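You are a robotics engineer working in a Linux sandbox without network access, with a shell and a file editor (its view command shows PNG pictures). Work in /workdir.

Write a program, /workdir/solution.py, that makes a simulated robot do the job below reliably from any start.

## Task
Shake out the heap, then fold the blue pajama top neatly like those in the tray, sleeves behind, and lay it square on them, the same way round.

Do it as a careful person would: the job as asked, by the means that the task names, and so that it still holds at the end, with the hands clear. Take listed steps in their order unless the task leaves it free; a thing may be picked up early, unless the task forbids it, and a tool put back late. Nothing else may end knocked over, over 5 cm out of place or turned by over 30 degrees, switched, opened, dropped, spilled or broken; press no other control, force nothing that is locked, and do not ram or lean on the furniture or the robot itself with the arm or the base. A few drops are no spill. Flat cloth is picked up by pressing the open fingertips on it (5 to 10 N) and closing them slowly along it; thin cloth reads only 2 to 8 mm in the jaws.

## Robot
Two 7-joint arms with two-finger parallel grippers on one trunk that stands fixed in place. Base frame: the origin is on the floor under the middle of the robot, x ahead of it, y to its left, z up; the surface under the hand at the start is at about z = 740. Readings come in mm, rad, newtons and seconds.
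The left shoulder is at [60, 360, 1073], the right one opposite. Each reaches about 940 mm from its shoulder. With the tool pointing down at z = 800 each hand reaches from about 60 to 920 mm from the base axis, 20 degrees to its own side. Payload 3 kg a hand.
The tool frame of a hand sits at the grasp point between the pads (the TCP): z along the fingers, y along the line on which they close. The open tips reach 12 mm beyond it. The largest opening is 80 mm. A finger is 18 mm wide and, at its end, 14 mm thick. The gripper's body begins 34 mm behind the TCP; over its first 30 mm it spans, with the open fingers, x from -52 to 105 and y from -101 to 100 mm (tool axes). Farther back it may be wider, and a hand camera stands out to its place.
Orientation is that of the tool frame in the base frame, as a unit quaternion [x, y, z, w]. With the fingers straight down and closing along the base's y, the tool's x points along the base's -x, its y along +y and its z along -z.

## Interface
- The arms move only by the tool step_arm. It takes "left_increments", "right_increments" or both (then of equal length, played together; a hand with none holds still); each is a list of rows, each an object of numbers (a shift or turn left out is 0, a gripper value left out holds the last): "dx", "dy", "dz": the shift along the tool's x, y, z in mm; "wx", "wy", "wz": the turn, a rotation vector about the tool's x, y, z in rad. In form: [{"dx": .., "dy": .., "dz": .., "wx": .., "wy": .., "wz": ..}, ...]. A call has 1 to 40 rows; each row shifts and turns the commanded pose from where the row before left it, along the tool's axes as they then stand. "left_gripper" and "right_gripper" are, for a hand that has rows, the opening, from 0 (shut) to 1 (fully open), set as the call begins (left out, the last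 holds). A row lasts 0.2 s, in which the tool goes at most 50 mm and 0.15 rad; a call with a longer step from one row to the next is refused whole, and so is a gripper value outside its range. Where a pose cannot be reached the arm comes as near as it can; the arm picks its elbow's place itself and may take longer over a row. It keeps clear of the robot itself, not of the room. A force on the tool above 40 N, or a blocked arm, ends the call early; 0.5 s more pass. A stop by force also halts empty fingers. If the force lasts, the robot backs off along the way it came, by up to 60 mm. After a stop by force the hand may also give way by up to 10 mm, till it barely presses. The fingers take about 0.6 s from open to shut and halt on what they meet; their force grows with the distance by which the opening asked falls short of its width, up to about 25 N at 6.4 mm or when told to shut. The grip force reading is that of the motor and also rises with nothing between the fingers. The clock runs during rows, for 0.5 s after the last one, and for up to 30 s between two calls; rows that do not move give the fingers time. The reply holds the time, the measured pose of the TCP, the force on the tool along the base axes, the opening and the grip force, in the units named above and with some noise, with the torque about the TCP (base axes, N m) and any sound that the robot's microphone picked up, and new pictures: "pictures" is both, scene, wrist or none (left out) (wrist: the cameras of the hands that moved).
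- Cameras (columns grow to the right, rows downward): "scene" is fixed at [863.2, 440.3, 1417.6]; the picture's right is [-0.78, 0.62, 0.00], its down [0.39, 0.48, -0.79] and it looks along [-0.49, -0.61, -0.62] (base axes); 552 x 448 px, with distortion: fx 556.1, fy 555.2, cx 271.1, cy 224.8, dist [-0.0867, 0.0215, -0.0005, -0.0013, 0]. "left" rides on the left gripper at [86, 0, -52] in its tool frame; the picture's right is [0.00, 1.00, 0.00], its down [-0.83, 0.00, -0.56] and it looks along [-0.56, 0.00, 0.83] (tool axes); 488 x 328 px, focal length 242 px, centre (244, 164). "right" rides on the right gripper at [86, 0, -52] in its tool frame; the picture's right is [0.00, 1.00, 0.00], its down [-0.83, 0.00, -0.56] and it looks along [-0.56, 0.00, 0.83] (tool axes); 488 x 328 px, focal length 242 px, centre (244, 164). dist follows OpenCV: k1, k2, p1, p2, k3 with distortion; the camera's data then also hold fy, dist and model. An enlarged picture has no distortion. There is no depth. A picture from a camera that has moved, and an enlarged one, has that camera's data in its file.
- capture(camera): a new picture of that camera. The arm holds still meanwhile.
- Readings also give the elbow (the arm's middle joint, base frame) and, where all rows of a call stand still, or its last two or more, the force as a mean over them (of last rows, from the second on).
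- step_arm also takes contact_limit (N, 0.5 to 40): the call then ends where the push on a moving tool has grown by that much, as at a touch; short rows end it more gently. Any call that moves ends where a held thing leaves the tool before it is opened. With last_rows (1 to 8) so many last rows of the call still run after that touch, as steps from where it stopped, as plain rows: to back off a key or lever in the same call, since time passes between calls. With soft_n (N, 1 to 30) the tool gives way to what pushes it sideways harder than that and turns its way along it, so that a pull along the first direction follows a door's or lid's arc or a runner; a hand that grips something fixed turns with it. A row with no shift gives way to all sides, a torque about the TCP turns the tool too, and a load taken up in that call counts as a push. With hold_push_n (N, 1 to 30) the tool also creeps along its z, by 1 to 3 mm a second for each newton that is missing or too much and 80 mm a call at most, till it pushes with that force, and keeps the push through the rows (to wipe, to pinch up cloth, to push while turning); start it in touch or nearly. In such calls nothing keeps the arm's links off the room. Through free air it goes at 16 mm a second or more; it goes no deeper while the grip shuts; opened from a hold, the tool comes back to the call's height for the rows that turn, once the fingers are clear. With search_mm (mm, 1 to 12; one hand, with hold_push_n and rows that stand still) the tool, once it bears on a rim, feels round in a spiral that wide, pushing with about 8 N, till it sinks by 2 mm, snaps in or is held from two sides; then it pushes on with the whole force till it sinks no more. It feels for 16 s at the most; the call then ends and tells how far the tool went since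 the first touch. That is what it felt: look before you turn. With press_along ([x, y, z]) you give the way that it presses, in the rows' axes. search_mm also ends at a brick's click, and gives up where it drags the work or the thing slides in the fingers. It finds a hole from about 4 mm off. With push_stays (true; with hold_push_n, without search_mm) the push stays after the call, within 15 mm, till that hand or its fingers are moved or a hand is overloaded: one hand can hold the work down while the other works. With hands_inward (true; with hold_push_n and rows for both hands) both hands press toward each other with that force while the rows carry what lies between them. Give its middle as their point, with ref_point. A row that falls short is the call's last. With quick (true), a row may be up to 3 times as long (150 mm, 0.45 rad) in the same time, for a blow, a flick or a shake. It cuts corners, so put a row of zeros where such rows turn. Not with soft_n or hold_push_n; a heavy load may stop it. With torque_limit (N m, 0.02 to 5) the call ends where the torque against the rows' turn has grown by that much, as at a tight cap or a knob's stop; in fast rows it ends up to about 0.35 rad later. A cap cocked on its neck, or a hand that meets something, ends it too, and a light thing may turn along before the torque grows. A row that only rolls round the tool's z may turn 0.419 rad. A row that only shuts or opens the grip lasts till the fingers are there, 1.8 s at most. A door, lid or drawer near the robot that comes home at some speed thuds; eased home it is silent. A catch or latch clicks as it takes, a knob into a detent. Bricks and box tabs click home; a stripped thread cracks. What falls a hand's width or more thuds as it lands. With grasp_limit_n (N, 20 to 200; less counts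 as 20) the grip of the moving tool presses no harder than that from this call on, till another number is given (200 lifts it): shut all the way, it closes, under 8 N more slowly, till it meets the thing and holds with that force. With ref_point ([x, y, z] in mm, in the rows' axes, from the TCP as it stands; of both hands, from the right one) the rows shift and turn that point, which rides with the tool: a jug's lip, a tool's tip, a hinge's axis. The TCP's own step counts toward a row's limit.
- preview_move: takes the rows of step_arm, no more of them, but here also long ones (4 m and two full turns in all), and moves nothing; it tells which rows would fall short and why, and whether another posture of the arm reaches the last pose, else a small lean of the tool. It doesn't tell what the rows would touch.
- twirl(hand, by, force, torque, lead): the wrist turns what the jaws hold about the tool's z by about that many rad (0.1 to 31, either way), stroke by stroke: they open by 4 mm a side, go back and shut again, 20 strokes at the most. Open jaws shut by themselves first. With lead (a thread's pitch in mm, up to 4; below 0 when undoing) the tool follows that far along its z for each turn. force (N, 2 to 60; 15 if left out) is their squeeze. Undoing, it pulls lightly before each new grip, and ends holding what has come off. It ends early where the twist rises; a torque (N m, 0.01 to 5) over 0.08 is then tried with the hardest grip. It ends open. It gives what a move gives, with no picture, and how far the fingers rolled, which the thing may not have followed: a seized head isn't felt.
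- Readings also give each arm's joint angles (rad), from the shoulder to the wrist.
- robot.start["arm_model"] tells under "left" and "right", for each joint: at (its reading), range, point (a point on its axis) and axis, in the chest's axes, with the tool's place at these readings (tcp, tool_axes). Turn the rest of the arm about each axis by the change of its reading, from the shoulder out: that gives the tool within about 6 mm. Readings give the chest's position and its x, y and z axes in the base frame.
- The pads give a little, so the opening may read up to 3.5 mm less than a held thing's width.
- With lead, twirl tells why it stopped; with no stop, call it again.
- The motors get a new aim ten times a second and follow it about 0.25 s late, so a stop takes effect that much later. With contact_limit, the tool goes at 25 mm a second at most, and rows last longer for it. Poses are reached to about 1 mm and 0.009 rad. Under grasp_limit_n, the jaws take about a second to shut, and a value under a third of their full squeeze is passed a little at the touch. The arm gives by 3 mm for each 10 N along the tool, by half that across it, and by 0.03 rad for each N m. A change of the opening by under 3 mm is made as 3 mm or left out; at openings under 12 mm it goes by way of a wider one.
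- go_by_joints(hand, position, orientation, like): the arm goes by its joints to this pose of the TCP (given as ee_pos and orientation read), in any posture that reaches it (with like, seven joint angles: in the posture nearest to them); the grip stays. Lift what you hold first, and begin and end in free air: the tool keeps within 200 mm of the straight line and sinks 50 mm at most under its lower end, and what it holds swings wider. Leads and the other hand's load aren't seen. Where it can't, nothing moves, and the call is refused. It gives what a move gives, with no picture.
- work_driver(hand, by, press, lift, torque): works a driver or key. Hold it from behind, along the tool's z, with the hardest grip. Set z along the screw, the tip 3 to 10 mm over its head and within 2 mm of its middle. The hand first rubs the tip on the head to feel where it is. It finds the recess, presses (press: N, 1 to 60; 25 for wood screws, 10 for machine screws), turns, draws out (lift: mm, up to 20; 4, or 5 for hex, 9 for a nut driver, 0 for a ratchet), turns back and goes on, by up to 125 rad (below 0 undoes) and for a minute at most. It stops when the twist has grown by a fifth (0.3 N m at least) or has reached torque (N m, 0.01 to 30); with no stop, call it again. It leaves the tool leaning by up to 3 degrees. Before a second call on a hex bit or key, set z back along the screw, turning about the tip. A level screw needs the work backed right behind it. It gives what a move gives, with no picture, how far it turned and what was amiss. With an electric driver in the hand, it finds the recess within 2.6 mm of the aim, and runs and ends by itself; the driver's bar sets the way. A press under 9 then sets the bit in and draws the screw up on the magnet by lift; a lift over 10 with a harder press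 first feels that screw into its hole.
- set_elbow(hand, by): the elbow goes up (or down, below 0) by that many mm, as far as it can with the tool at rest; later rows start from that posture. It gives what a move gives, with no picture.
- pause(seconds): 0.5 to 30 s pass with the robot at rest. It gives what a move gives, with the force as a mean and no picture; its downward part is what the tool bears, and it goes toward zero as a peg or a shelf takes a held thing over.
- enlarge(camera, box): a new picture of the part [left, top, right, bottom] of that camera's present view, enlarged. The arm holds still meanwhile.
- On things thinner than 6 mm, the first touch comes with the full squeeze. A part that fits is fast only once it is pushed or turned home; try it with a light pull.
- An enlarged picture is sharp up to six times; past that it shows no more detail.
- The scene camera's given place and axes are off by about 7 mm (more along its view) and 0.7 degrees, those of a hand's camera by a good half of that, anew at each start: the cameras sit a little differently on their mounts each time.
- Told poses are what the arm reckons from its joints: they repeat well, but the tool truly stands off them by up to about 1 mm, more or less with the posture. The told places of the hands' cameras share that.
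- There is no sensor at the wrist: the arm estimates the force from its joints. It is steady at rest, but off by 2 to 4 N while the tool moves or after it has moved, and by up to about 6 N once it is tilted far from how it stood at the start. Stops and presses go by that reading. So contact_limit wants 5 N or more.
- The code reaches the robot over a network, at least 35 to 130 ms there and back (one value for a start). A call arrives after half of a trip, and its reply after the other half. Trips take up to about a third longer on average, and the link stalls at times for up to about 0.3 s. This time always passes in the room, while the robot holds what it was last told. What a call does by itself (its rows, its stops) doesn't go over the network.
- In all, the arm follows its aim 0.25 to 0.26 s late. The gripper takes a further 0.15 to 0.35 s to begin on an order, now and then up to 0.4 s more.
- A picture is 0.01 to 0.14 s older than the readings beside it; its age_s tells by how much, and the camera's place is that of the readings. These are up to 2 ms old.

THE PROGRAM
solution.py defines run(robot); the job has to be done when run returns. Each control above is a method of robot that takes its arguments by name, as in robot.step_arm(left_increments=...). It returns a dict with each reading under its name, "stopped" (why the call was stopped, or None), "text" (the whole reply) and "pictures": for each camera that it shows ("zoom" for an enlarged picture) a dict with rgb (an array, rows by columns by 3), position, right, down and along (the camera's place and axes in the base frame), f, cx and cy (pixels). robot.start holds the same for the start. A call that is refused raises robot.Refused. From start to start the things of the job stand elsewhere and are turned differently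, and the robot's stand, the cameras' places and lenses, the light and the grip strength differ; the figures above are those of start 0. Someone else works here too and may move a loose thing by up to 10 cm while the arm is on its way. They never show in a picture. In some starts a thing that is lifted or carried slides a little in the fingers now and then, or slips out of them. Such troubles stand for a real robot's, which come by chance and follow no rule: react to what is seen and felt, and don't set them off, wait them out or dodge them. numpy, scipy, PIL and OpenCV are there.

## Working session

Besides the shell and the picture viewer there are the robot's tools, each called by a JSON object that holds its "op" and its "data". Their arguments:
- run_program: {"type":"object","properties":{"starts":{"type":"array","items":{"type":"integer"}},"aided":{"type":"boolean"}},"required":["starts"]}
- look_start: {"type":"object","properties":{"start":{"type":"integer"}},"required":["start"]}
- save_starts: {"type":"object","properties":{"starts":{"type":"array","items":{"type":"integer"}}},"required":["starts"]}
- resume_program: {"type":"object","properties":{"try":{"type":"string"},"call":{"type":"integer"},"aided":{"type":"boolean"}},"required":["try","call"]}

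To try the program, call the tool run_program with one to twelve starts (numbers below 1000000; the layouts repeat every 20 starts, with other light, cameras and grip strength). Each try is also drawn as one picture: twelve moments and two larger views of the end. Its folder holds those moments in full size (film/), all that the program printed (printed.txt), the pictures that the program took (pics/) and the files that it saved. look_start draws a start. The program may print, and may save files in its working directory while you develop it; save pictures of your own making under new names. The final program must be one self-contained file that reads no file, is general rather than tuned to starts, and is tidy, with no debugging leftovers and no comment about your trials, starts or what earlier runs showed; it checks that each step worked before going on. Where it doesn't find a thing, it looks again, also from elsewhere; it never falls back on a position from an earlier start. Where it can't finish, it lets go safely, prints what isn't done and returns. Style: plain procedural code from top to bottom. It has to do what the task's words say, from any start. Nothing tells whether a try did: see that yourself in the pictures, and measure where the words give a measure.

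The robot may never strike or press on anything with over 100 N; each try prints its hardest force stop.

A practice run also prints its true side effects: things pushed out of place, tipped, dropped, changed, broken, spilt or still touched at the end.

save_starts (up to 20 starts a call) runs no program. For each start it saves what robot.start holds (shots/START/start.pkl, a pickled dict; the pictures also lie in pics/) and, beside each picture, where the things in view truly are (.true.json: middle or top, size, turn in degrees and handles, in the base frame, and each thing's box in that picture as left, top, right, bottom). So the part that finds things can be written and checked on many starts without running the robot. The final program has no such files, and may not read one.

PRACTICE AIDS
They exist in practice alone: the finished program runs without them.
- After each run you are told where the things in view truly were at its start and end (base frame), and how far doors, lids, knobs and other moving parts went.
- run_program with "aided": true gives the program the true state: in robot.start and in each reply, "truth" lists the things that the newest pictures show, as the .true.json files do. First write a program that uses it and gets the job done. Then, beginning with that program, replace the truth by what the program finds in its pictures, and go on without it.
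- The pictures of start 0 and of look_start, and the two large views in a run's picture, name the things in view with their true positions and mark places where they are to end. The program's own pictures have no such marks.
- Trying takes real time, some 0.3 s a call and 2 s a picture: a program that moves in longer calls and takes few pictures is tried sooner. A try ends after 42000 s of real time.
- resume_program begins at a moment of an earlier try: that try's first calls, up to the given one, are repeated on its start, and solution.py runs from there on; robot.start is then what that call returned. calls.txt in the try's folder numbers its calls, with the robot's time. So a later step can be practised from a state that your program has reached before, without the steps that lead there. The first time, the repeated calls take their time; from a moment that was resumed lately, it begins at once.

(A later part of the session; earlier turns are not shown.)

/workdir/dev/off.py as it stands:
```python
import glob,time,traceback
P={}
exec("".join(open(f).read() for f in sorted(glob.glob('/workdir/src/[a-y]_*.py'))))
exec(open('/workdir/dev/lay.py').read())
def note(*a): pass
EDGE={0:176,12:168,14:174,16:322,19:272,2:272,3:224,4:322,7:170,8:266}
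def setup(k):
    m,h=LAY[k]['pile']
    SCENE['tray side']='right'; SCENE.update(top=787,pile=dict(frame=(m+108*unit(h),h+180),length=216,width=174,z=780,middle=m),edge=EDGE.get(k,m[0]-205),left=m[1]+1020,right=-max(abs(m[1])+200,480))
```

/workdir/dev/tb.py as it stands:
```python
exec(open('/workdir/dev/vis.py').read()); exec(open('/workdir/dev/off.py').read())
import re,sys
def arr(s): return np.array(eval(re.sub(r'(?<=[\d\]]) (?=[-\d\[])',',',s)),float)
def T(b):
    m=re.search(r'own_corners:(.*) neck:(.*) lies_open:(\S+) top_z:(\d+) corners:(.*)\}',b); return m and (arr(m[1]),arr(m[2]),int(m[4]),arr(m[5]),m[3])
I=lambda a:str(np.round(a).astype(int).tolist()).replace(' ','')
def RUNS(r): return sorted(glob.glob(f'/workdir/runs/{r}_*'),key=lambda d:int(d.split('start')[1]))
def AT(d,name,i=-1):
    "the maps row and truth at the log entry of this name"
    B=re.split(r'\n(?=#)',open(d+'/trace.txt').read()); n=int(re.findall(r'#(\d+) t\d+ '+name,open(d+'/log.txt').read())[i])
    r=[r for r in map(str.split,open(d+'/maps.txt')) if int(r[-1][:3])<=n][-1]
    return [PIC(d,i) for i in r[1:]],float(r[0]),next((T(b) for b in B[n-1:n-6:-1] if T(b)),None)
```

```bash
cd /workdir && sed -n 310,500p src/e_work.py; cat dev/v12.py dev/v13.py dev/v14.py; cat dev/build.py
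```

```text
    places = [at_height(spots + np.outer(radii * (1 - unit(angle)[0]), unit(inward)),
                        TABLE_Z + FINGERTIP + 0.75 * radii * unit(angle)[1] + (8 + 2 * thickness) * angle / 180)
              for angle in (0, 35, 70, 110, 145, 180)]
    course = plan_course(places + leave(places[-1], inward, strokes, 4), inward, 8, turning=False)
    if course is None:
        raise RuntimeError("the edge to be folded is out of reach")
    pinch(robot, cloth, course[0], opening, thickness)
    carry(robot, course[1:-2], 20)
    let_go(robot, course[-2:], 20)


def fold_side(robot, cloth, frame, side, crease):
    """Fold one side with its sleeve onto the back, that far from the middle at the shoulder and nearer at the hem."""
    outward = frame[1] + 90 * side
    cuff = corner_near(cloth, to_base(frame, [100, side * 222]), outward + 5 * side, 20)
    spots = np.array([edge_spot(cloth, spot, outward, 14) for spot in (cuff, hem_corner(cloth, frame, side))])
    u, v = to_frame(frame, spots).T
    creases = crease - 14 * (u - 100) / 315
    turn_over(robot, cloth, spots, side * v - creases, [0, 35], outward + 180, 32, 4)


def fold_hem(robot, cloth, strip):
    """Fold the lower half up onto the back."""
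    frame = strip["frame"]
    flanks = [edge_spot(cloth, to_base(frame, [strip["length"] - 25, 0]), frame[1] + turn, 20) for turn in (90, -90)]
    half = max(np.linalg.norm(flanks[0] - flanks[1]), HANDS_APART) / 2
    corners = to_base((np.mean(flanks, 0), frame[1]), [[0, half], [0, -half]])
    spots = np.array([edge_spot(cloth, corner, frame[1], 9) for corner in corners])
    radii = to_frame(frame, spots)[:, 0] - SCENE["pile"]["length"] - 4
    turn_over(robot, cloth, spots, radii, [30, 30], frame[1] + 180, 44, 8)


def fold(robot, cloth, frame):
    """Fold the near side, the far side and the lower half, each again if it didn't take; returns the map and frame."""
    folds, near_side, half = 0, SIDE[SCENE["tray side"]], SCENE["pile"]["width"] / 2
    for _ in range(6):
        try:
            if folds == 0:
                fold_side(robot, cloth, frame, near_side, half + 3)
            elif folds == 1:
                fold_side(robot, cloth, frame, -near_side, half - 5)
            else:
                fold_hem(robot, cloth, measure_packet(cloth["mask"], frame[1]))
        except RuntimeError:
            note("MISHAP", traceback.format_exc().split("RuntimeError: ")[-1][:200].strip())
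            let_go_safely(robot)
        cloth = look_at_cloth(robot, cloth["middle"], 4 if folds < 2 else 8)
        onward = neat_frame(cloth, frame, folds + 1)
        frame, folds = (onward, folds + 1) if onward else (neat_frame(cloth, frame, folds), folds)
        if folds == 3:
            return cloth, frame
        if frame is None:
            break
    raise RuntimeError("the top did not fold neatly")


# ---------------------------------------------------------------- stacking

def lay_on_pile(robot, cloth, packet):
    """Lift the packet by the corners of its fold, let it hang and trail it onto the pile, collar first and face up."""
    pile = SCENE["pile"]
    half, drop = max(packet["width"] / 2 - 24, HANDS_APART / 2), packet["length"] + 17
    spots = to_base(packet["frame"], [[packet["length"] - 5, v] for v in (half, -half)])
    spots = spots[left_first(spots)]
    taut = spots + np.outer([3, -3], normed(spots[0] - spots[1]))
    way = pile["frame"][1]
    ends = to_base((pile["middle"], way), [[packet["length"] / 2 - 34, side * (half + 3)] for side in (-1, 1)])
    for drag in (-5, -15, -25):
        laying = trail(ends, [drop] * 2, way, SCENE["top"] + 12, drag)
        if max(np.linalg.norm(place - SHOULDER[hand]) for hand, place in zip(HANDS, laying[0])) < REACH - 40:
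            break
    peel, floor, top = -drop * unit(packet["frame"][1]), ground(spots), SCENE["top"] + drop + 49
    lifting = [at_height(spots, floor + FINGERTIP), at_height(taut + 0.2 * peel, floor + 0.55 * drop),
               at_height(taut + 0.6 * peel, top)]
    lifting += swing(lifting[-1], at_height(laying[0][:, :2], top))
    course = plan_course(lifting + laying + leave(laying[-1], way, 20, -3), packet["frame"][1] + 180, 8)
    if course is None:
        raise RuntimeError("the pile is out of reach")
    note("carry", drag, course[0], course[-7], course[-3])
    pinch(robot, cloth, course[0], 48, 10)
    carry(robot, course[1:3], 25)
    for poses in course[3:-7]:
        carry(robot, [poses], 30)
    hold_still(robot, HANDS, 3)
    carry(robot, course[-7:-2], 20)
    let_go(robot, course[-2:], 20)


def stack(robot, cloth, frame):
    """Lay the packet on the pile, and try again as long as a mishap leaves it folded on the table."""
    for _ in range(3):
        SCENE["pile"] = look_at_pile(robot, SCENE["pile"]["middle"])
        cloth = look_at_cloth(robot, cloth["middle"], 8)
        try:
            lay_on_pile(robot, cloth, measure_packet(cloth["mask"], frame[1]))
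            return
        except RuntimeError:
            note("MISHAP", traceback.format_exc().split("RuntimeError: ")[-1][:200].strip())
            cloth = look_at_cloth(robot, let_go_safely(robot), 8)
        if outside(SCENE["pile"], cloth["middle"]) < 0:
            return
        if neat_frame(cloth, frame, 3) is None:
            break
    raise RuntimeError("the folded top did not get onto the pile")


def smooth(robot, packet, end):
    """Stroke the top on the pile smooth and square with open fingertips, toward its fold (1) or its collar (-1)."""
    pile, hand = SCENE["pile"], SCENE["tray side"]
    way = pile["frame"][1]
    u, least = (packet["length"] - 50, 15) if end > 0 else (70, 6)
    spot = to_base(packet["frame"], [u, 0])
    aside = np.clip(-1.3 * to_frame(pile["frame"], spot)[1], -24, 24)
    ahead = np.clip(1.5 * end * (pile["middle"] - packet["middle"]) @ unit(way), least + 0.3 * abs(aside), 30)
    lean = np.interp(np.linalg.norm(spot - SHOULDER[hand][:2]), [250, 380], [30, 0])
    start = {hand: np.r_[spot, SCENE["top"] + 38, wrap(way, 180), lean * unit(way)]}
    note("slide", spot, [ahead, aside, 0, end])
    move(robot, raised(start, 70), raised(start, 20), start, grip=78)
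    reading = press(robot, [hand], 6)
    stroked = {hand: pose_of(hand) + [*to_base((0, way), [end * ahead, aside]), 0, 0.4 * end * aside, 0, 0]}
    play(robot, rows_through([stroked], 6), hold_push_n=reading)
    move(robot, raised(stroked, 70))


def size_error(packet):
    return max(abs(packet[measure] - SCENE["pile"][measure] - 2 * PILE_RIM) for measure in ("length", "width"))


def square_up(robot):
    """Smooth the top on the pile toward both ends, and again while it lies off centre; then check it."""
    cloth, packet, overhang = look_at_stack(robot)
    for end in (1, -1, None, None):
        offset = (overhang[:2] - overhang[2:]) / 2
        stretched = end is None or (end < 0 and overhang[0] + overhang[2] > 6)
        if size_error(packet) > 50 or (stretched and np.abs(offset).max() < 11):
            break
        smooth(robot, packet, end or np.copysign(1, offset[0]))
        cloth, packet, overhang = look_at_stack(robot)
    if not centred(cloth, packet) or packet["excess"] > 15 or size_error(packet) > 22:
        raise RuntimeError("the top on the pile is not folded neatly")
    if np.abs(overhang).max() > 24:
        raise RuntimeError("the top does not lie square on the pile")


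# ---------------------------------------------------------------- the job

def let_go_safely(robot):
    """After a mishap: lay down what a hand still holds, and lift both hands clear; returns where to look next."""
    near = np.array([560, 0])
    try:
        keeper = next((hand for hand in HANDS if holds(hand) and pose_of(hand)[2] > TABLE_Z + 180), None)
        free = [hand for hand in HANDS if hand != keeper]
        hold_still(robot, free, 1, grip=50)
        apart = 25 * normed((pose_of("left") - pose_of("right"))[:2])
        move(robot, {hand: pose_of(hand) + [*apart * SIDE[hand], max(950 - pose_of(hand)[2], 0), 0, 0, 0]
                     for hand in free})
        if keeper:
            near = trail_with_one_hand(robot, keeper)
        move(robot, parked(), grip=80)
    except (RuntimeError, robot.Refused):
        hold_still(robot, HANDS, 1, grip=50)
        play(robot, rows_through([raised({hand: pose_of(hand) for hand in HANDS}, 80)], 30))
    return near


def run(robot):
    NOW.update(robot.start)
    SCENE.clear()
    near, folded = np.array([560, 0]), False
    for _ in range(5):
        try:
            if not SCENE:
                survey(robot)
            elif outside(SCENE["pile"], MAP_XY[look_at_cloth(robot, near)["mask"]]).min() > 0:
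                SCENE["pile"] = look_at_pile(robot, SCENE["pile"]["middle"])
            cloth, frame = spread_out(robot, near, folded)
            folded = True
            cloth, frame = fold(robot, cloth, frame)
            stack(robot, cloth, frame)
            square_up(robot)
            move(robot, parked())
            print("The top is folded and lies on the pile.")
            return
        except (RuntimeError, ValueError, robot.Refused) as mishap:
            lacking = str(mishap)
            note("MISHAP", lacking[:200])
            near = let_go_safely(robot)
    print(f"The job is not done: {lacking}.")


import inspect
_carry = carry
def carry(robot, waypoints, step):
    "fault = (caller, nth call by it, share of the waypoints, hands that lose the cloth)"
    f = P.get("fault"); who = inspect.stack()[1].function
    if f and who == f[0]:
        P["n"] = P.get("n", 0) + 1
        if P["n"] == f[1]:
            i = max(1, int(len(waypoints) * f[2])); move(robot, *waypoints[:i], step=step, grip=0)
            note("FAULT", f); hold_still(robot, f[3], 1, grip=20); hold_still(robot, f[3], 1, grip=0)
            raise RuntimeError("injected slip")
    _carry(robot, waypoints, step)

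def variant(k):
    L, R = ("left",), ("right",)
    f = {6: ("lay_on_pile", 2, 1, R), 2: ("turn_over", 3, 0.2, R), 3: ("lay_on_pile", 1, 0.5, HANDS), 14: ("turn_over", 2, 0.2, R)}.get(k)
    return dict(fault=f, tag=str(f and f[0][:5] + str(f[1])))

def variant(k): return dict(u=50, by=20, push=6, grip=78, op=20, st=20, up=3, extra=1)
def side_shot(robot):
    p = robot.capture(camera="scene")["pictures"]["scene"]; pile = SCENE["pile"]
    box = at_height(to_base((pile["middle"], pile["frame"][1]), [[u, v] for u in (-120, 120) for v in (-95, 95)]), 790)
    note("side", close_up(robot, "scene", p, box)["id"])
def dev_run(robot):
    SCENE.update(__SCENE__)
    pile, hand = SCENE["pile"], "right"; way = pile["frame"][1]
    poses = {h: pose_of(h) for h in HANDS}; a = shifted(poses, [*P["st"] * unit(way), P["up"]])
    d = 35 * normed((poses["left"] - poses["right"])[:2])
    let_go(robot, [a, {h: a[h] + [*d * SIDE[h], 100, 0, 0, 0] for h in HANDS}], P["op"])
    cloth, packet, overhang = look_at_stack(robot); side_shot(robot)
    if not P["extra"]: return
    spot = to_base(packet["frame"], [packet["length"] - P["u"], 0])
    lean = np.interp(np.linalg.norm(spot - SHOULDER[hand][:2]), [250, 360], [26, 0])
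    start = {hand: np.r_[spot, SCENE["top"] + 36, wrap(way, 180), lean * unit(way)]}
    move(robot, raised(start, 70), raised(start, 20), start, grip=P["grip"])
    reading = press(robot, [hand], P["push"])
    end = {hand: pose_of(hand) + [*P["by"] * unit(way), 0, 0, 0, 0]}
    play(robot, rows_through([end], 6), hold_push_n=reading)
    move(robot, raised(end, 70))
    cloth, packet, overhang = look_at_stack(robot); side_shot(robot)
    smooth(robot, packet)
    cloth, packet, overhang = look_at_stack(robot); side_shot(robot)

def variant(k): return {}
def dev_run(robot):
    SCENE.update(__SCENE__)
    note("start", *[NOW[h + x] for h in HANDS for x in ("_joint angles", "_elbow")])
    cloth = look_at_cloth(robot, pose_of("left")[:2] - [0, 165])
    try: near = hang_out(robot, cloth)
    except RuntimeError as e:
        note("MISHAP", str(e)); near = let_go_safely(robot)
    spread_out(robot, near, False)
import glob,sys,re
s="".join(open(f).read() for f in sorted(glob.glob('/workdir/src/[a-y]_*.py')))
if sys.argv[1]=='final':
    s="".join(l for l in s.splitlines(True) if not re.match(r'\s*note\(',l) and '# DEV' not in l)
    s=re.sub(r'\n{4,}','\n\n\n',s).rstrip('\n')+'\n'
else:
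    cams=re.search(r'CAMS = (.*)',open('/workdir/dev/base0.py').read()).group(1)
    s+=open('/workdir/dev/hook.py').read().replace('__CAMS__',cams)+open('/workdir/dev/P.py').read()+open('/workdir/dev/endshots.py').read()+open(sys.argv[1]).read()
open('/workdir/solution.py','w').write(s); compile(s,'solution.py','exec')
```

```bash
cd /workdir && cat dev/elb.py; echo ------; cat dev/kin.py | head -80; echo ------; cat dev/hook.py dev/P.py dev/endshots.py; echo -----; cat dev/reh.sh; cat dev/story.py
```

```text
exec(open('/workdir/dev/tb.py').read())
for d in sum(map(RUNS,sys.argv[1:]),[]):
    t=open(d+'/trace.txt').read(); B=re.split(r'\n(?=#)',t); log=open(d+'/log.txt').read(); m=re.search(r'right:(-\d+) left:(\d+)',log); W={'r':float(m[1]),'l':float(m[2])}; o=d.split('start')[1]
    N=[(int(a),b) for a,b in re.findall(r'#(\d+) t\d+ (?!plan)(\w+)',log)]
    for h,s in (('l',1),('r',-1)):
        R=[(s*(W[h]-arr(m[3])[1]),i+1,eval(m[1]),eval(m[2])) for i,b in enumerate(B) if (m:=re.search(r'^\s+%s (\[.*?\]) F.* q(\[.*?\]) el(\[.*?\])'%h,b,re.M))]
        if min(R)[0]<150:
            r=min(R); n=[x for x in N if x[0]<r[1]][-1]; o+=' | %s wall %d gap %d at #%d(%s+%d) %s q%s n<115:%d maxq3 %.1f'%(h,W[h],r[0],r[1],n[1],r[1]-n[0],I(r[2]),r[3][:3],sum(x[0]<115 for x in R),max(abs(x[3][2]) for x in R))
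    print(o,'E%d/%d'%(t.count('set_elbow'),len(B)),set(re.findall(r'! (the .*leant.*|hardest press.*)',t)) or '')
------
import pickle,re,glob,numpy as np
from scipy.spatial.transform import Rotation as Rt
AM=pickle.load(open('/workdir/shots/0/start.pkl','rb'))['arm_model']
def fk(hand,q):
    m=AM[hand]; P=np.array(m['point']+[m['tcp']],float); A=np.array(m['axis']+m['tool_axes'],float)
    for i in range(7):
        R=Rt.from_rotvec(A[i]*(q[i]-m['at'][i])).as_matrix()
        P[i+1:]=P[i]+(P[i+1:]-P[i])@R.T; A[i+1:]=A[i+1:]@R.T
    return P+[0,0,1073],A
def records(pat):
    for f in sorted(glob.glob(pat+'/trace.txt')):
        for blk in re.split(r'\n(?=#)',open(f).read()):
            m=re.findall(r'^\s+[lr] (\[.*?\]) F.* q(\[.*?\]) el',blk,re.M)
            if len(m)==2: yield f.split('/')[-2],blk,[(np.array(eval(a)),np.array(eval(b))) for a,b in m]
from scipy.spatial.distance import cdist
HB=np.array([[0,-72,-64,34],[0,72,-64,34],[0,-30,-66,36],[0,30,-66,36],[84,0,-55,26],[62,0,-122,26],[0,0,-135,50],[0,0,-195,52],[0,0,-242,52]],float)
def balls(h,q):
    P,A=fk(h,q); T=A[7:]
    f=-A[4]*(1 if h=='left' else -1); W=P[4]; y=A[5]
    return np.vstack([np.c_[P[7]+HB[:,:3]@T,HB[:,3]],np.r_[W,52],np.r_[W+80*y,55],np.r_[W+80*y-100*f,35],np.r_[W+50*y-180*f,50],np.r_[W-250*f,60],np.r_[P[3],100]])
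def clear(q):
    L,R=balls('left',q[0]),balls('right',q[1]); C=cdist(L[:,:3],R[:,:3])-L[:,3:]-R[:,3]; i,j=np.unravel_index(C.argmin(),C.shape); return round(C.min()),int(i),int(j)
def jac(h,q):
    P,A=fk(h,q); return np.vstack([np.cross(A[:7],P[7]-P[:7]).T/1000,A[:7].T])
def swivel(h,q):
    P,A=fk(h,q); w=P[4]-P[0]; w/=np.linalg.norm(w); l=np.cross([0,0,1],w); l/=np.linalg.norm(l); e=P[3]-P[0]
    return np.degrees(np.arctan2(e@l,e@np.cross(w,l)))
def null(h,q):
    n=np.linalg.svd(jac(h,q))[2][-1]; return n*np.sign(swivel(h,q+.01*n)-swivel(h,q))
SEGN=['upper','fore','wrist','tool','hand','cam']
def segs(h,q,n=12):
    P,A=fk(h,q); T=A[7:]; t=np.linspace(0,1,n)[:,None]
    S=[(P[0],P[3]),(P[3],P[4]),(P[4],P[7]-207*T[2]),(P[7]-207*T[2],P[7]-100*T[2]),(P[7]-64*T[2]-70*T[1],P[7]-64*T[2]+70*T[1]),(P[7]+[86,0,-52]@T,P[7]+[86,0,-52]@T)]
    return np.array([a+t*(b-a) for a,b in S])
def segd(q):
    L,R=segs('left',q[0]),segs('right',q[1]); n=L.shape[1]
    return cdist(L.reshape(-1,3),R.reshape(-1,3)).reshape(6,n,6,n).min((1,3))
def states():
    for d,blk,r in records('/workdir/runs/0[01][0789]*'): yield d[1:].replace('start','')+blk.split()[0],[x[1] for x in r],blk
    for f in sorted(glob.glob('/workdir/runs/*/air.pkl')):
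        for b in pickle.load(open(f,'rb')): yield f.split('/')[-2][1:].replace('start','')+'*',np.array(b[1]),' '.join(b[4])
------


# ---- development wrapper
import pickle, time, traceback
CAMS = __CAMS__
_T0 = time.time(); _N = [0]
def _f(a):
    if isinstance(a, dict): return "{" + " ".join(f"{k}:{_f(v)}" for k, v in a.items() if k not in ("mask", "depth", "border", "print", "cloth", "picture")) + "}"
    if isinstance(a, (list, tuple, np.ndarray)): return "[" + " ".join(_f(v) for v in a) + "]"
    if isinstance(a, (float, np.floating)): return ("%.2f" if abs(a) < 3 else "%.0f") % a if a else "0"
    return str(a)
def note(*a):
    open("log.txt", "a").write("#%d t%.0f " % (_N[0], NOW.get("clock", 0)) + " ".join(_f(x) for x in a) + "\n")
print = lambda *a: note("PRINT", *a)
class _Spy:
    def __init__(s, r): s.r = r; s.start = r.start; s.Refused = r.Refused
    def __getattr__(s, n):
        def call(**kw):
            out = getattr(s.r, n)(**kw); _N[0] += 1
            rows = max([len(v) for k, v in kw.items() if k.endswith("increments")] + [0])
            t = "#%d t%.1f r%.0f %s %d %s stop=%s\n" % (_N[0], out.get("clock", -1), time.time() - _T0, n, rows, _f({k: v for k, v in kw.items() if not k.endswith("increments")}), out["stopped"])
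            if "left_ee_pos" in out and n not in ("capture", "enlarge"):
                for h in HANDS: t += "    %s %s F%s gap %s %s q%s el%s\n" % (h[0], out[h + "_ee_pos"], _f(out[h + "_contact_force"]), out[h + "_finger_gap"], out[h + "_grip_force"], np.round(out[h + "_joint angles"], 1).tolist(), _f(out[h + "_elbow"]))
                t += "".join("    ! " + l + "\n" for l in out["text"].split("\n") if not l.startswith(("left_", "right_", "clock", "chest", "left joints", "right joints")))
            for b in out.get("truth") or []:
                if b["name"].startswith("blue"): t += "    T " + _f({k: b[k] for k in ("own_corners", "neck", "lies_open", "top_z", "corners")}) + "\n"
            open("trace.txt", "a").write(t)
            for c, p in (out.get("pictures") or {}).items():
                p["id"] = "%03d%s" % (_N[0], c[0])
                cv2.imwrite("p%s.png" % p["id"], p["rgb"][..., ::-1]); pickle.dump({k: v for k, v in p.items() if k != "rgb"}, open("p%s.pkl" % p["id"], "wb"))
            return out
        return call
_mc = map_cloth
def map_cloth(pictures, z):
    c = _mc(pictures, z)
    open("maps.txt", "a").write("%s %s\n" % (z, " ".join(p["id"] for p in pictures)))
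    return c
_run = run
P = {}
def run(robot):
    NOW.update(robot.start)
    k = -1
    if "scene" in (robot.start.get("pictures") or {}):
        k = min(CAMS, key=lambda i: np.linalg.norm(robot.start["pictures"]["scene"]["position"] - CAMS[i]))
    for b in robot.start.get("truth") or []:
        if b["name"].startswith("blue") and k >= 0: k = int(np.argmin(np.linalg.norm(np.array([[562.0, 17.0], [662.0, 170.0], [642.0, -27.0], [686.0, -84.0], [694.0, 4.0], [623.0, -36.0], [651.0, 21.0], [652.0, -122.0], [704.0, -213.0], [664.0, 26.0], [648.0, 53.0], [679.0, 74.0], [630.0, 3.0], [656.0, -139.0], [656.0, -23.0], [686.0, 125.0], [710.0, 20.0], [641.0, 15.0], [707.0, -31.0], [745.0, 177.0]]) - b["centre"][:2], axis=1)))
    P.update(variant(k)); note("variant", k, P)
    try: (globals().get("dev_run") or _run)(_Spy(robot))
    except Exception: note("EXC", traceback.format_exc()[-700:])
    note("real", time.time() - _T0)
BASE = dict(half=-1, taper=18, tv=24, pull=6, sin=14, op=32, stilt=0, hin=9, hv=20, hop=44, htilt=0, len=6, cst=0, hst=30, sink=4, tin=5, top=48, ptilt=0, end=20, stroke=20, sg=1.6, sr=0.4, redo=[], rounds=9, tries=3)
_las = look_at_stack
def look_at_stack(robot):
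    r = _las(robot)
    pile = SCENE["pile"]; box = at_height(to_base((pile["middle"], pile["frame"][1]), [[u, v] for u in (-150, 150) for v in (-125, 125)]), 800)
    note("shots a", close_up(robot, "right", picture_over(robot, pile["middle"] + [10, 0], 1080), box)["id"])
    return r
-----
export OMP_NUM_THREADS=1 OPENBLAS_NUM_THREADS=1
python3 /workdir/dev/reh.py ${1:-0,1,2,3,4,5,6,7,8,9} > /tmp/o1 2>&1 & python3 /workdir/dev/reh.py ${2:-10,11,12,13,14,15,16,17,18,19} > /tmp/o2 2>&1; wait; cat /tmp/o1 /tmp/o2 | sed -E 's/\|survey wall-?[0-9]+ //; s/(clear[4-9]|joint1[01])( |$)/ /g; s/\|[a-z0-9-]+( [12]\.[0-9]@[0-9,]+)? ( |$)//g'
exec(open('/workdir/dev/tb.py').read())
for d in RUNS(sys.argv[1]):
    o=d.split('start')[1]+':'
    for l in open(d+'/log.txt'):
        n=l.split()[0]
        if m:=re.search(r' state \[\[.*?\] (\S+)\] (\d+) (\d+) (\S+) (\S+) (\S+) (\d) (\d) (\d)',l): o+=' [%s %dk%s %d%d%d]'%(n,int(m[2])/1000,'F'*(int(m[3])>1200),*[min(9,float(x)*10) for x in m.groups()[3:6]])
        elif ' spread ' in l: o+='S'
        elif m:=re.search(r'(MISHAP|EXC|PRINT The job) (.*)',l): o+=' !%s %s!'%(n,m[2][:70])
        elif 'FAULT' in l: o+=' FAULT'
        elif ' miss ' in l: o+=' miss'
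        elif m:=re.search(r' (strip|packet) .*length:(\d+) width:(\d+) excess:(\S+)',l): o+=' %sx%s/%.0f'%(m[2],m[3],float(m[4]))
        elif m:=re.search(r' final .*length:(\d+) width:(\d+) excess:(\S+).*off (.*)',l): o+=' =%sx%s/%.0f%s'%(m[1],m[2],float(m[3]),I(arr(m[4])))
        elif m:=re.search(r' plan (\S+)',l): o+=' noplan'*(float(m[1])>=9)
    print(o)
```

```bash
cd /workdir && python3 dev/elb.py 025 2>&1 | tail -40; python3 dev/elb.py 029 | tail; ls runs/029_start5008 runs/028_start5027 runs/027_start5008 2>/dev/null | head -60
```

```text
202 E2/192 
203 E1/198 
204 E4/195 
205 E1/172 
206 | r wall -601 gap 145 at #349(carry+10) [452,-72,1055] q[1.5, -0.5, -0.9] n<115:0 maxq3 1.2 E8/394 
207 E7/331 
208 | l wall 492 gap 101 at #141(strip+19) [534,310,833] q[-0.3, 0.4, 0.4] n<115:7 maxq3 0.6 E9/258 
210 E5/175 
213 E3/173 
214 E5/191 
216 E3/170 
218 | r wall -587 gap 142 at #137(carry+17) [316,-412,919] q[0.4, -0.5, -0.7] n<115:0 maxq3 0.8 E2/172 
runs/028_start5027:
calls.txt
film
film.png
maps.txt
p004r.pkl
p004r.png
p007r.pkl
p007r.png
p009r.pkl
p009r.png
p027l.pkl
p027l.png
p030l.pkl
p030l.png
p031r.pkl
p031r.png
p032z.pkl
p032z.png
p033z.pkl
p033z.png
p035l.pkl
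p035l.png
p036r.pkl
p036r.png
p059l.pkl
p059l.png
p060r.pkl
p060r.png
p061z.pkl
p061z.png
p062z.pkl
p062z.png
p064l.pkl
p064l.png
p065r.pkl
p065r.png
p081l.pkl
p081l.png
p082r.pkl
p082r.png
p083z.pkl
p083z.png
p084z.pkl
p084z.png
p086l.pkl
p086l.png
p087r.pkl
p087r.png
p099l.pkl
p099l.png
p100r.pkl
p100r.png
p101z.pkl
p101z.png
p102z.pkl
p102z.png
p105l.pkl
p105l.png
p106r.pklTraceback (most recent call last):
  File "/workdir/dev/elb.py", line 3, in <module>
    t=open(d+'/trace.txt').read(); B=re.split(r'\n(?=#)',t); log=open(d+'/log.txt').read(); m=re.search(r'right:(-\d+) left:(\d+)',log); W={'r':float(m[1]),'l':float(m[2])}; o=d.split('start')[1]
                                                                                                                                                      ~^^^
TypeError: 'NoneType' object is not subscriptable
```

```bash
cd /workdir && ls runs/029_start5008 | head -5; grep -v '^    r ' runs/029_start5008/trace.txt | grep -v '^    T' | cut -c1-170 | head -70; cat runs/029_start5008/log.txt | cut -c1-200 | head -30
```

```text
calls.txt
film
film.png
log.txt
maps.txt
#1 t1266.6 r5190 step_arm 1 {left_gripper:1.00 right_gripper:1.00} stop=None
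    l [539.7, 244.4, 1170.2] F[-0.40 -0.30 0.20] gap 80.0 0.1 q[0.8, -0.2, -0.5, 2.0, -0.2, 1.4, -1.2] el[91 385 1397]
    ! hardest press of base, trunk or arm so far: 43 N
    ! stops so far: 5
#2 t1267.5 r5191 set_elbow 0 {hand:left by:200} stop=None
    l [539.9, 244.5, 1170.1] F[-0.40 -0.20 0.10] gap 80.0 0.2 q[0.8, -0.2, -0.5, 2.0, -0.2, 1.4, -1.2] el[91 384 1397]
    ! left hand out of reach, approached as far as the arm can: row 1
    ! hardest press of base, trunk or arm so far: 43 N
    ! stops so far: 5
#3 t-1.0 r5191 capture 0 {camera:left} stop=None
#4 t-1.0 r5192 capture 0 {camera:right} stop=None
#5 t-1.0 r5192 enlarge 0 {camera:left box:[109 80 267 203]} stop=None
#6 t-1.0 r5192 enlarge 0 {camera:right box:[220 123 355 233]} stop=None
#7 t1269.7 r5193 step_arm 5 {left_gripper:1.00 right_gripper:1.00} stop=None
    l [564.7, 237.0, 1169.5] F[-1.00 0.40 0.30] gap 80.0 0.1 q[0.8, -0.2, -0.5, 2.0, -0.1, 1.3, -1.3] el[106 373 1396]
    ! hardest press of base, trunk or arm so far: 43 N
    ! stops so far: 5
#8 t1270.6 r5193 set_elbow 0 {hand:left by:200} stop=None
    l [564.8, 236.8, 1169.3] F[-0.60 0.20 0.30] gap 80.0 0.1 q[0.8, -0.2, -0.5, 2.0, -0.1, 1.3, -1.2] el[106 373 1396]
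    ! left hand out of reach, approached as far as the arm can: row 1
    ! hardest press of base, trunk or arm so far: 43 N
    ! stops so far: 5
#9 t1271.5 r5194 step_arm 1 {left_gripper:1.00 right_gripper:1.00} stop=None
    l [569.8, 235.6, 1171.1] F[-0.20 -0.10 0.60] gap 80.0 0.0 q[0.8, -0.1, -0.6, 2.0, -0.1, 1.3, -1.3] el[108 371 1396]
    ! hardest press of base, trunk or arm so far: 43 N
    ! stops so far: 5
#10 t1272.4 r5195 set_elbow 0 {hand:left by:200} stop=None
    l [570.0, 235.4, 1170.5] F[-0.50 0.10 0.40] gap 80.0 0.1 q[0.8, -0.1, -0.6, 2.0, -0.1, 1.3, -1.3] el[108 371 1396]
    ! left hand out of reach, approached as far as the arm can: row 1
    ! hardest press of base, trunk or arm so far: 43 N
    ! stops so far: 5
#11 t1274.7 r5196 step_arm 5 {left_gripper:0.55} stop=None
    l [558.6, 140.9, 1007.0] F[-0.30 0.90 -0.80] gap 44.0 0.1 q[0.8, 0.1, -0.4, 2.2, 0.0, 0.9, -0.6] el[150 311 1383]
    ! hardest press of base, trunk or arm so far: 43 N
    ! stops so far: 5
#12 t1276.2 r5196 step_arm 4 {left_gripper:0.55} stop=None
    l [550.8, 64.6, 873.9] F[-0.50 0.80 0.80] gap 44.0 0.1 q[1.0, 0.4, -0.4, 2.1, 0.3, 0.7, -0.2] el[198 222 1335]
    ! hardest press of base, trunk or arm so far: 43 N
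    ! stops so far: 5
#13 t-1.0 r5197 capture 0 {camera:left} stop=None
#14 t1277.9 r5199 step_arm 4 {} stop=None
    l [550.8, 65.9, 778.8] F[0.40 0.20 0.30] gap 44.0 0.1 q[0.9, 0.6, -0.3, 2.1, 0.4, 0.5, -0.3] el[233 185 1288]
    ! hardest press of base, trunk or arm so far: 43 N
    ! stops so far: 5
#15 t1279.1 r5206 step_arm 3 {hold_push_n:7} stop=None
    l [550.6, 65.6, 770.5] F[0.20 -0.70 0.50] gap 44.0 0.1 q[0.9, 0.6, -0.3, 2.1, 0.4, 0.5, -0.3] el[237 183 1283]
    ! hardest press of base, trunk or arm so far: 43 N
    ! stops so far: 5
#16 t1280.3 r5212 step_arm 3 {hold_push_n:7} stop=None
    l [551.0, 65.7, 761.7] F[0.40 -0.30 0.40] gap 44.0 0.2 q[0.9, 0.6, -0.3, 2.1, 0.4, 0.5, -0.3] el[241 181 1277]
    ! hardest press of base, trunk or arm so far: 43 N
    ! stops so far: 5
#17 t1281.5 r5216 step_arm 3 {hold_push_n:7} stop=None
    l [550.9, 66.3, 753.7] F[0.90 0.30 0.10] gap 44.0 0.1 q[0.9, 0.7, -0.3, 2.1, 0.4, 0.5, -0.3] el[245 179 1272]
    ! hardest press of base, trunk or arm so far: 43 N
    ! stops so far: 5
#18 t1282.8 r5222 step_arm 3 {hold_push_n:7} stop=None
    l [550.9, 66.4, 752.0] F[-1.70 2.90 9] gap 44.0 0.1 q[0.9, 0.7, -0.3, 2.1, 0.4, 0.5, -0.3] el[246 179 1271]
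    ! hardest press of base, trunk or arm so far: 43 N
    ! stops so far: 5
#19 t1284.6 r5230 step_arm 1 {hold_push_n:7 left_gripper:0} stop=stopped in row 1 (left hand): the force on the tool passed its limit at 40 N (the readings are from after
    l [550.8, 66.4, 752.1] F[0.40 4 4] gap 6.4 0.1 q[0.9, 0.7, -0.3, 2.1, 0.4, 0.5, -0.3] el[246 179 1272]
    ! hardest press of base, trunk or arm so far: 43 N
    ! stops so far: 6, the hardest at 40 N
    ! stopped in row 1 (left hand): the force on the tool passed its limit at 40 N (the readings are from after the stop); the commanded pose is now the measured one
#20 t1285.6 r5236 step_arm 2 {right_gripper:1.00} stop=None
    l [550.8, 66.4, 752.2] F[0.60 0.50 -0.20] gap 5.2 5.6 q[0.9, 0.7, -0.3, 2.1, 0.4, 0.5, -0.3] el[246 180 1272]
    ! hardest press of base, trunk or arm so far: 43 N
    ! stops so far: 6, the hardest at 40 N
#21 t1289.2 r5254 step_arm 14 {left_gripper:0} stop=None
#0 t1266 variant -1 {}
#0 t1266 start [0.83 -0.22 -0.50 2.02 -0.24 1.36 -1.17] [90 386 1397] [0.29 0.02 0.27 1.78 -0.13 1.42 -0.98] [136 -314 1387]
#26 t1300 EXC ost recent call last):
  File "solution.py", line 1192, in run
    try: (globals().get("dev_run") or _run)(_Spy(robot))
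         ~~~~~~~~~~~~~~~~~~~~~~~~~~~~~~~~~~^^^^^^^^^^^^^
  File "solution.py", line 1211, in dev_run
    spread_out(robot, near, False)
    ~~~~~~~~~~^^^^^^^^^^^^^^^^^^^^
  File "solution.py", line 923, in spread_out
    cloth = look_at_cloth(robot, near)
  File "solution.py", line 563, in look_at_cloth
    move(robot, poses, grip=80)
    ~~~~^^^^^^^^^^^^^^^^^^^^^^^
  File "solution.py", line 285, in move
    raise RuntimeError(stopped)
RuntimeError: stopped in row 3 (left hand): the arm was blocked (forearm on something outside); the commanded pose is now the measured one

#26 t1300 real 5297
```

```bash
cd /workdir && cat dev/reh.py | head -80; cat dev/sim.py | head -80; cat dev/tb.py; for r in 020 021 022 023 024 025; do grep -h ' scene ' runs/${r}_*/log.txt 2>/dev/null | sed -E 's/.*middle:(\[[^]]*\]).*tray side/\1 tray/' ; done | head -60
```

```text
import sys,json
exec(open('/workdir/dev/off.py').read()); exec(open('/workdir/dev/sim.py').read()); exec(open('/workdir/dev/world.py').read())
exec(open('/workdir/dev/P.py').read()); P.update(BASE)
def heap_of(k):
    for f in glob.glob(f'/workdir/shots/{k}/pics/*.true.json'):
        for b in json.load(open(f))['things']:
            if b['name'].startswith('blue'): c=np.array(b['own_corners'])[2:,:2]; return c.mean(0),heading(c[0]-c[1])
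S={}
def note(*a):
    if a[0]=='MISHAP': S['o']+=' MISHAP '+a[1]
    if a[0]=='plan': S['w']=' %.1f@%d,%d'%(a[1],*a[2]) if a[1]>1.5 else ''
    if len(sys.argv)>2: print(*[np.round(x,1).tolist() if isinstance(x,np.ndarray) else x for x in a][:4] if a[0]=='plan' else '',end='\n' if a[0]=='plan' else '')
def TAG(t):
    m=r.reset()
    if S.get('t') and (bad(m) or S.get('w') or '/' in S['t'] and S['t'][-2:]!='/0'): S['o']+=' |%s%s %s'%(S['t'],S.get('w',''),bad(m))
    S.update(t=t,w='')
for k in map(int,sys.argv[1].split(',')):
    SCENE.clear(); W.clear(); r=Sim(k); S.update(o='',t='')
    try: rehearse(r,k,*LAY[k]['pile'],*heap_of(k))
    except (RuntimeError,TypeError) as e: TAG(''); S['o']+=' FAIL '+str(e)
    print(k,W.get('laid',[0,0])[0],W.get('laid',[0,0])[1],S['o'],flush=True)
# offline minimum-norm arm simulator
import sys; sys.path.insert(0,'/workdir/dev')
import kin,pickle
def _rot(a,t):
    K=np.array([[0,-a[2],a[1]],[a[2],0,-a[0]],[-a[1],a[0],0]]); return np.eye(3)+np.sin(t)*K+(1-np.cos(t))*K@K
_M={h:(np.array(kin.AM[h]['point']+[kin.AM[h]['tcp']],float),np.array(kin.AM[h]['axis']+kin.AM[h]['tool_axes'],float),np.array(kin.AM[h]['at']),np.array(kin.AM[h]['range'])) for h in HANDS}
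def FK(h,q):
    Pp,A,at,_=_M[h]; Pp=Pp.copy(); A=A.copy()
    for i in range(7):
        R=_rot(A[i],q[i]-at[i]); Pp[i+1:]=Pp[i]+(Pp[i+1:]-Pp[i])@R.T; A[i+1:]=A[i+1:]@R.T
    return Pp+[0,0,1073],A
def ik(h,q,pos,axes,n=6):
    q=q.copy()
    for _ in range(n):
        Pp,A=FK(h,q); e=np.r_[(pos-Pp[7])/1000,0.5*np.cross(A[7:],axes.T).sum(0)]
        if np.abs(e).max()<3e-4: break
        J=np.vstack([np.cross(A[:7],Pp[7]-Pp[:7]).T/1000,A[:7].T]); d=J.T@np.linalg.solve(J@J.T+1e-4*np.eye(6),e)
        q+=d*min(1,.15/np.abs(d).max())
    return q,np.linalg.norm(FK(h,q)[0][7]-pos)
def true_balls(h,q):
    Pp,A=FK(h,q); f=-A[4]*SIDE[h]
    return np.vstack([Pp[7]+HAND_BALLS[:,:3]@A[7:],Pp[4]+FOREARM_BALLS[:,:2]@np.array([-f,A[5]])])
def margins(Q):
    L,R=(true_balls(h,Q[h]) for h in HANDS); room=RADII+np.r_[36,36,32,15,15,36,41,30,48,0,58,0,30,30,0]
    C=spatial.distance.cdist(L,R)-room-room[:,None]
    jl=np.array([np.minimum(Q[h]-_M[h][3][:,0],_M[h][3][:,1]-Q[h]) for h in HANDS])
    return dict(clear=C.min(),joint=100*jl.min(),q4=100*min(Q[h][3] for h in HANDS),wall=min(SCENE.get('left',500)-(L[:,1]+RADII).max(),(R[:,1]-RADII).min()-SCENE.get('right',-560)),
        elb=min(SIDE[h]*(SCENE.get(h,600*SIDE[h])-FK(h,Q[h])[0][3,1]) for h in HANDS),low=min((L[:,2]-RADII).min(),(R[:,2]-RADII).min())-740,sw=-max(abs(kin.swivel(h,Q[h])) for h in HANDS))
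def elbow_up(h,q):
    Pp,A=FK(h,q)
    for _ in range(60):
        s=kin.swivel(h,q)
        if abs(s)<2: break
        q=ik(h,q-np.sign(s)*.04*kin.null(h,q),Pp[7],A[7:].T)[0]
    return q
class Sim:
    Refused=KeyError
    def __init__(s,k=0):
        st=pickle.load(open(f'/workdir/shots/{k}/start.pkl','rb')); s.Q={h:np.array(st[h+'_joint angles']) for h in HANDS}; s.reset(); s.gap={h:80 for h in HANDS}; s.start=s.out(); NOW.update(s.start); s.rows=0
    def reset(s): m=getattr(s,'m',None); s.m={}; return m
    def out(s):
        o={'stopped':None,'text':'','pictures':{h:None for h in HANDS}}
        for h in HANDS:
            Pp,A=FK(h,s.Q[h]); o.update({h+'_ee_pos':Pp[7],h+'_orientation':Rotation.from_matrix(A[7:].T).as_quat(),h+'_joint angles':s.Q[h],h+'_contact_force':[0,0,12],h+'_elbow':Pp[3],h+'_finger_gap':s.gap[h]})
        return o
    def log(s,**m):
        for k,v in {**margins(s.Q),**m}.items(): s.m[k]=min(s.m.get(k,1e9),v)
    def step_arm(s,**kw):
        cur={h:(lambda r:[r[0][7],r[1][7:].T])(FK(h,s.Q[h])) for h in HANDS if h+'_increments' in kw}
        n=len(kw[list(cur)[0]+'_increments']); assert 0<n<=40; s.rows+=n
        for h in cur:
            if h+'_gripper' in kw: s.gap[h]=max(3,80*kw[h+'_gripper'])
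        for i in range(n):
            err=0
            for h,c in cur.items():
                v=np.array(list(kw[h+'_increments'][i].values())); assert kw.get('quick') or (np.linalg.norm(v[:3])<=50 and np.linalg.norm(v[3:])<=.15),v
                c[0]=c[0]+c[1]@v[:3]; c[1]=c[1]@Rotation.from_rotvec(v[3:]).as_matrix()
                s.Q[h],e=ik(h,s.Q[h],*c); err=max(err,e)
            tray=99
            for h,c in cur.items():
                f=c[0]+np.array([[x,sg*(s.gap[h]/2+14),14] for x in(-9,9) for sg in(1,-1)])@c[1].T; f=f[f[:,2]<758]
                if len(f) and 'pile' in W: tray=min(tray,outside(dict(W['pile'],middle=W['pile']['middle']-[0,5],length=280,width=240),f[:,:2]).min())
            s.log(err=-err,tray=tray)
            if len(sys.argv)>2 and bad(margins(s.Q)): NOW.update(s.out()); print('   ',S['t'],i,n,bad(margins(s.Q)),*[np.round(pose_of(h)).astype(int).tolist()+np.round(s.Q[h],1).tolist()+[round(kin.swivel(h,s.Q[h]))] for h in HANDS])
            if kw.get('contact_limit') and len(cur)==2 and np.linalg.norm(cur['left'][0]-cur['right'][0])>440: break
        return s.out()
    def set_elbow(s,hand,by):
        s.Q[hand]=elbow_up(hand,s.Q[hand]); s.log(); s.m['el']=s.m.get('el',0)+1; return s.out()
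    def capture(s,camera): return s.out()
    def go_by_joints(s,hand,**kw): return s.set_elbow(hand,0)
def ms(m): return ' '.join('%s%d'%(k[:2],v) for k,v in m.items())
def bad(m):
    lim=dict(elb=int(__import__("os").environ.get("ELB",115)),tray=15,clear=10,joint=12,q4=85,wall=10,low=14,sw=-30,err=-2)
    return ' '.join('%s%d'%(k,v) for k,v in m.items() if v<lim.get(k,-1e9))
exec(open('/workdir/dev/vis.py').read()); exec(open('/workdir/dev/off.py').read())
import re,sys
def arr(s): return np.array(eval(re.sub(r'(?<=[\d\]]) (?=[-\d\[])',',',s)),float)
def T(b):
    m=re.search(r'own_corners:(.*) neck:(.*) lies_open:(\S+) top_z:(\d+) corners:(.*)\}',b); return m and (arr(m[1]),arr(m[2]),int(m[4]),arr(m[5]),m[3])
I=lambda a:str(np.round(a).astype(int).tolist()).replace(' ','')
def RUNS(r): return sorted(glob.glob(f'/workdir/runs/{r}_*'),key=lambda d:int(d.split('start')[1]))
def AT(d,name,i=-1):
    "the maps row and truth at the log entry of this name"
    B=re.split(r'\n(?=#)',open(d+'/trace.txt').read()); n=int(re.findall(r'#(\d+) t\d+ '+name,open(d+'/log.txt').read())[i])
    r=[r for r in map(str.split,open(d+'/maps.txt')) if int(r[-1][:3])<=n][-1]
    return [PIC(d,i) for i in r[1:]],float(r[0]),next((T(b) for b in B[n-1:n-6:-1] if T(b)),None)
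[393 -379] tray:right edge:196 right:-659 left:644}
[432 -213] tray:right edge:226 right:-493 left:686}
[466 -353] tray:right edge:278 right:-633 left:686}
[438 -451] tray:right edge:228 right:-731 left:588}
[380 -356] tray:right edge:196 right:-636 left:590}
[479 -487] tray:right edge:280 right:-767 left:488}
[444 -351] tray:right edge:228 right:-631 left:636}
[374 -414] tray:right edge:202 right:-694 left:636}
[404 -435] tray:right edge:198 right:-715 left:644}
[458 -245] tray:right edge:276 right:-525 left:686}
[479 -189] tray:right edge:272 right:-469 left:686}
[475 -489] tray:right edge:280 right:-769 left:496}
[461 -354] tray:right edge:280 right:-634 left:686}
[431 -447] tray:right edge:230 right:-727 left:590}
[529 -368] tray:right edge:326 right:-648 left:652}
[474 -357] tray:right edge:224 right:-637 left:584}
[470 -321] tray:right edge:220 right:-601 left:686}
[383 -353] tray:right edge:198 right:-633 left:592}
[475 -491] tray:right edge:280 right:-771 left:492}
[527 -364] tray:right edge:270 right:-644 left:686}
[446 -396] tray:right edge:280 right:-676 left:590}
[403 -432] tray:right edge:202 right:-712 left:648}
[547 -438] tray:right edge:328 right:-718 left:638}
[415 -307] tray:right edge:228 right:-587 left:686}
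```

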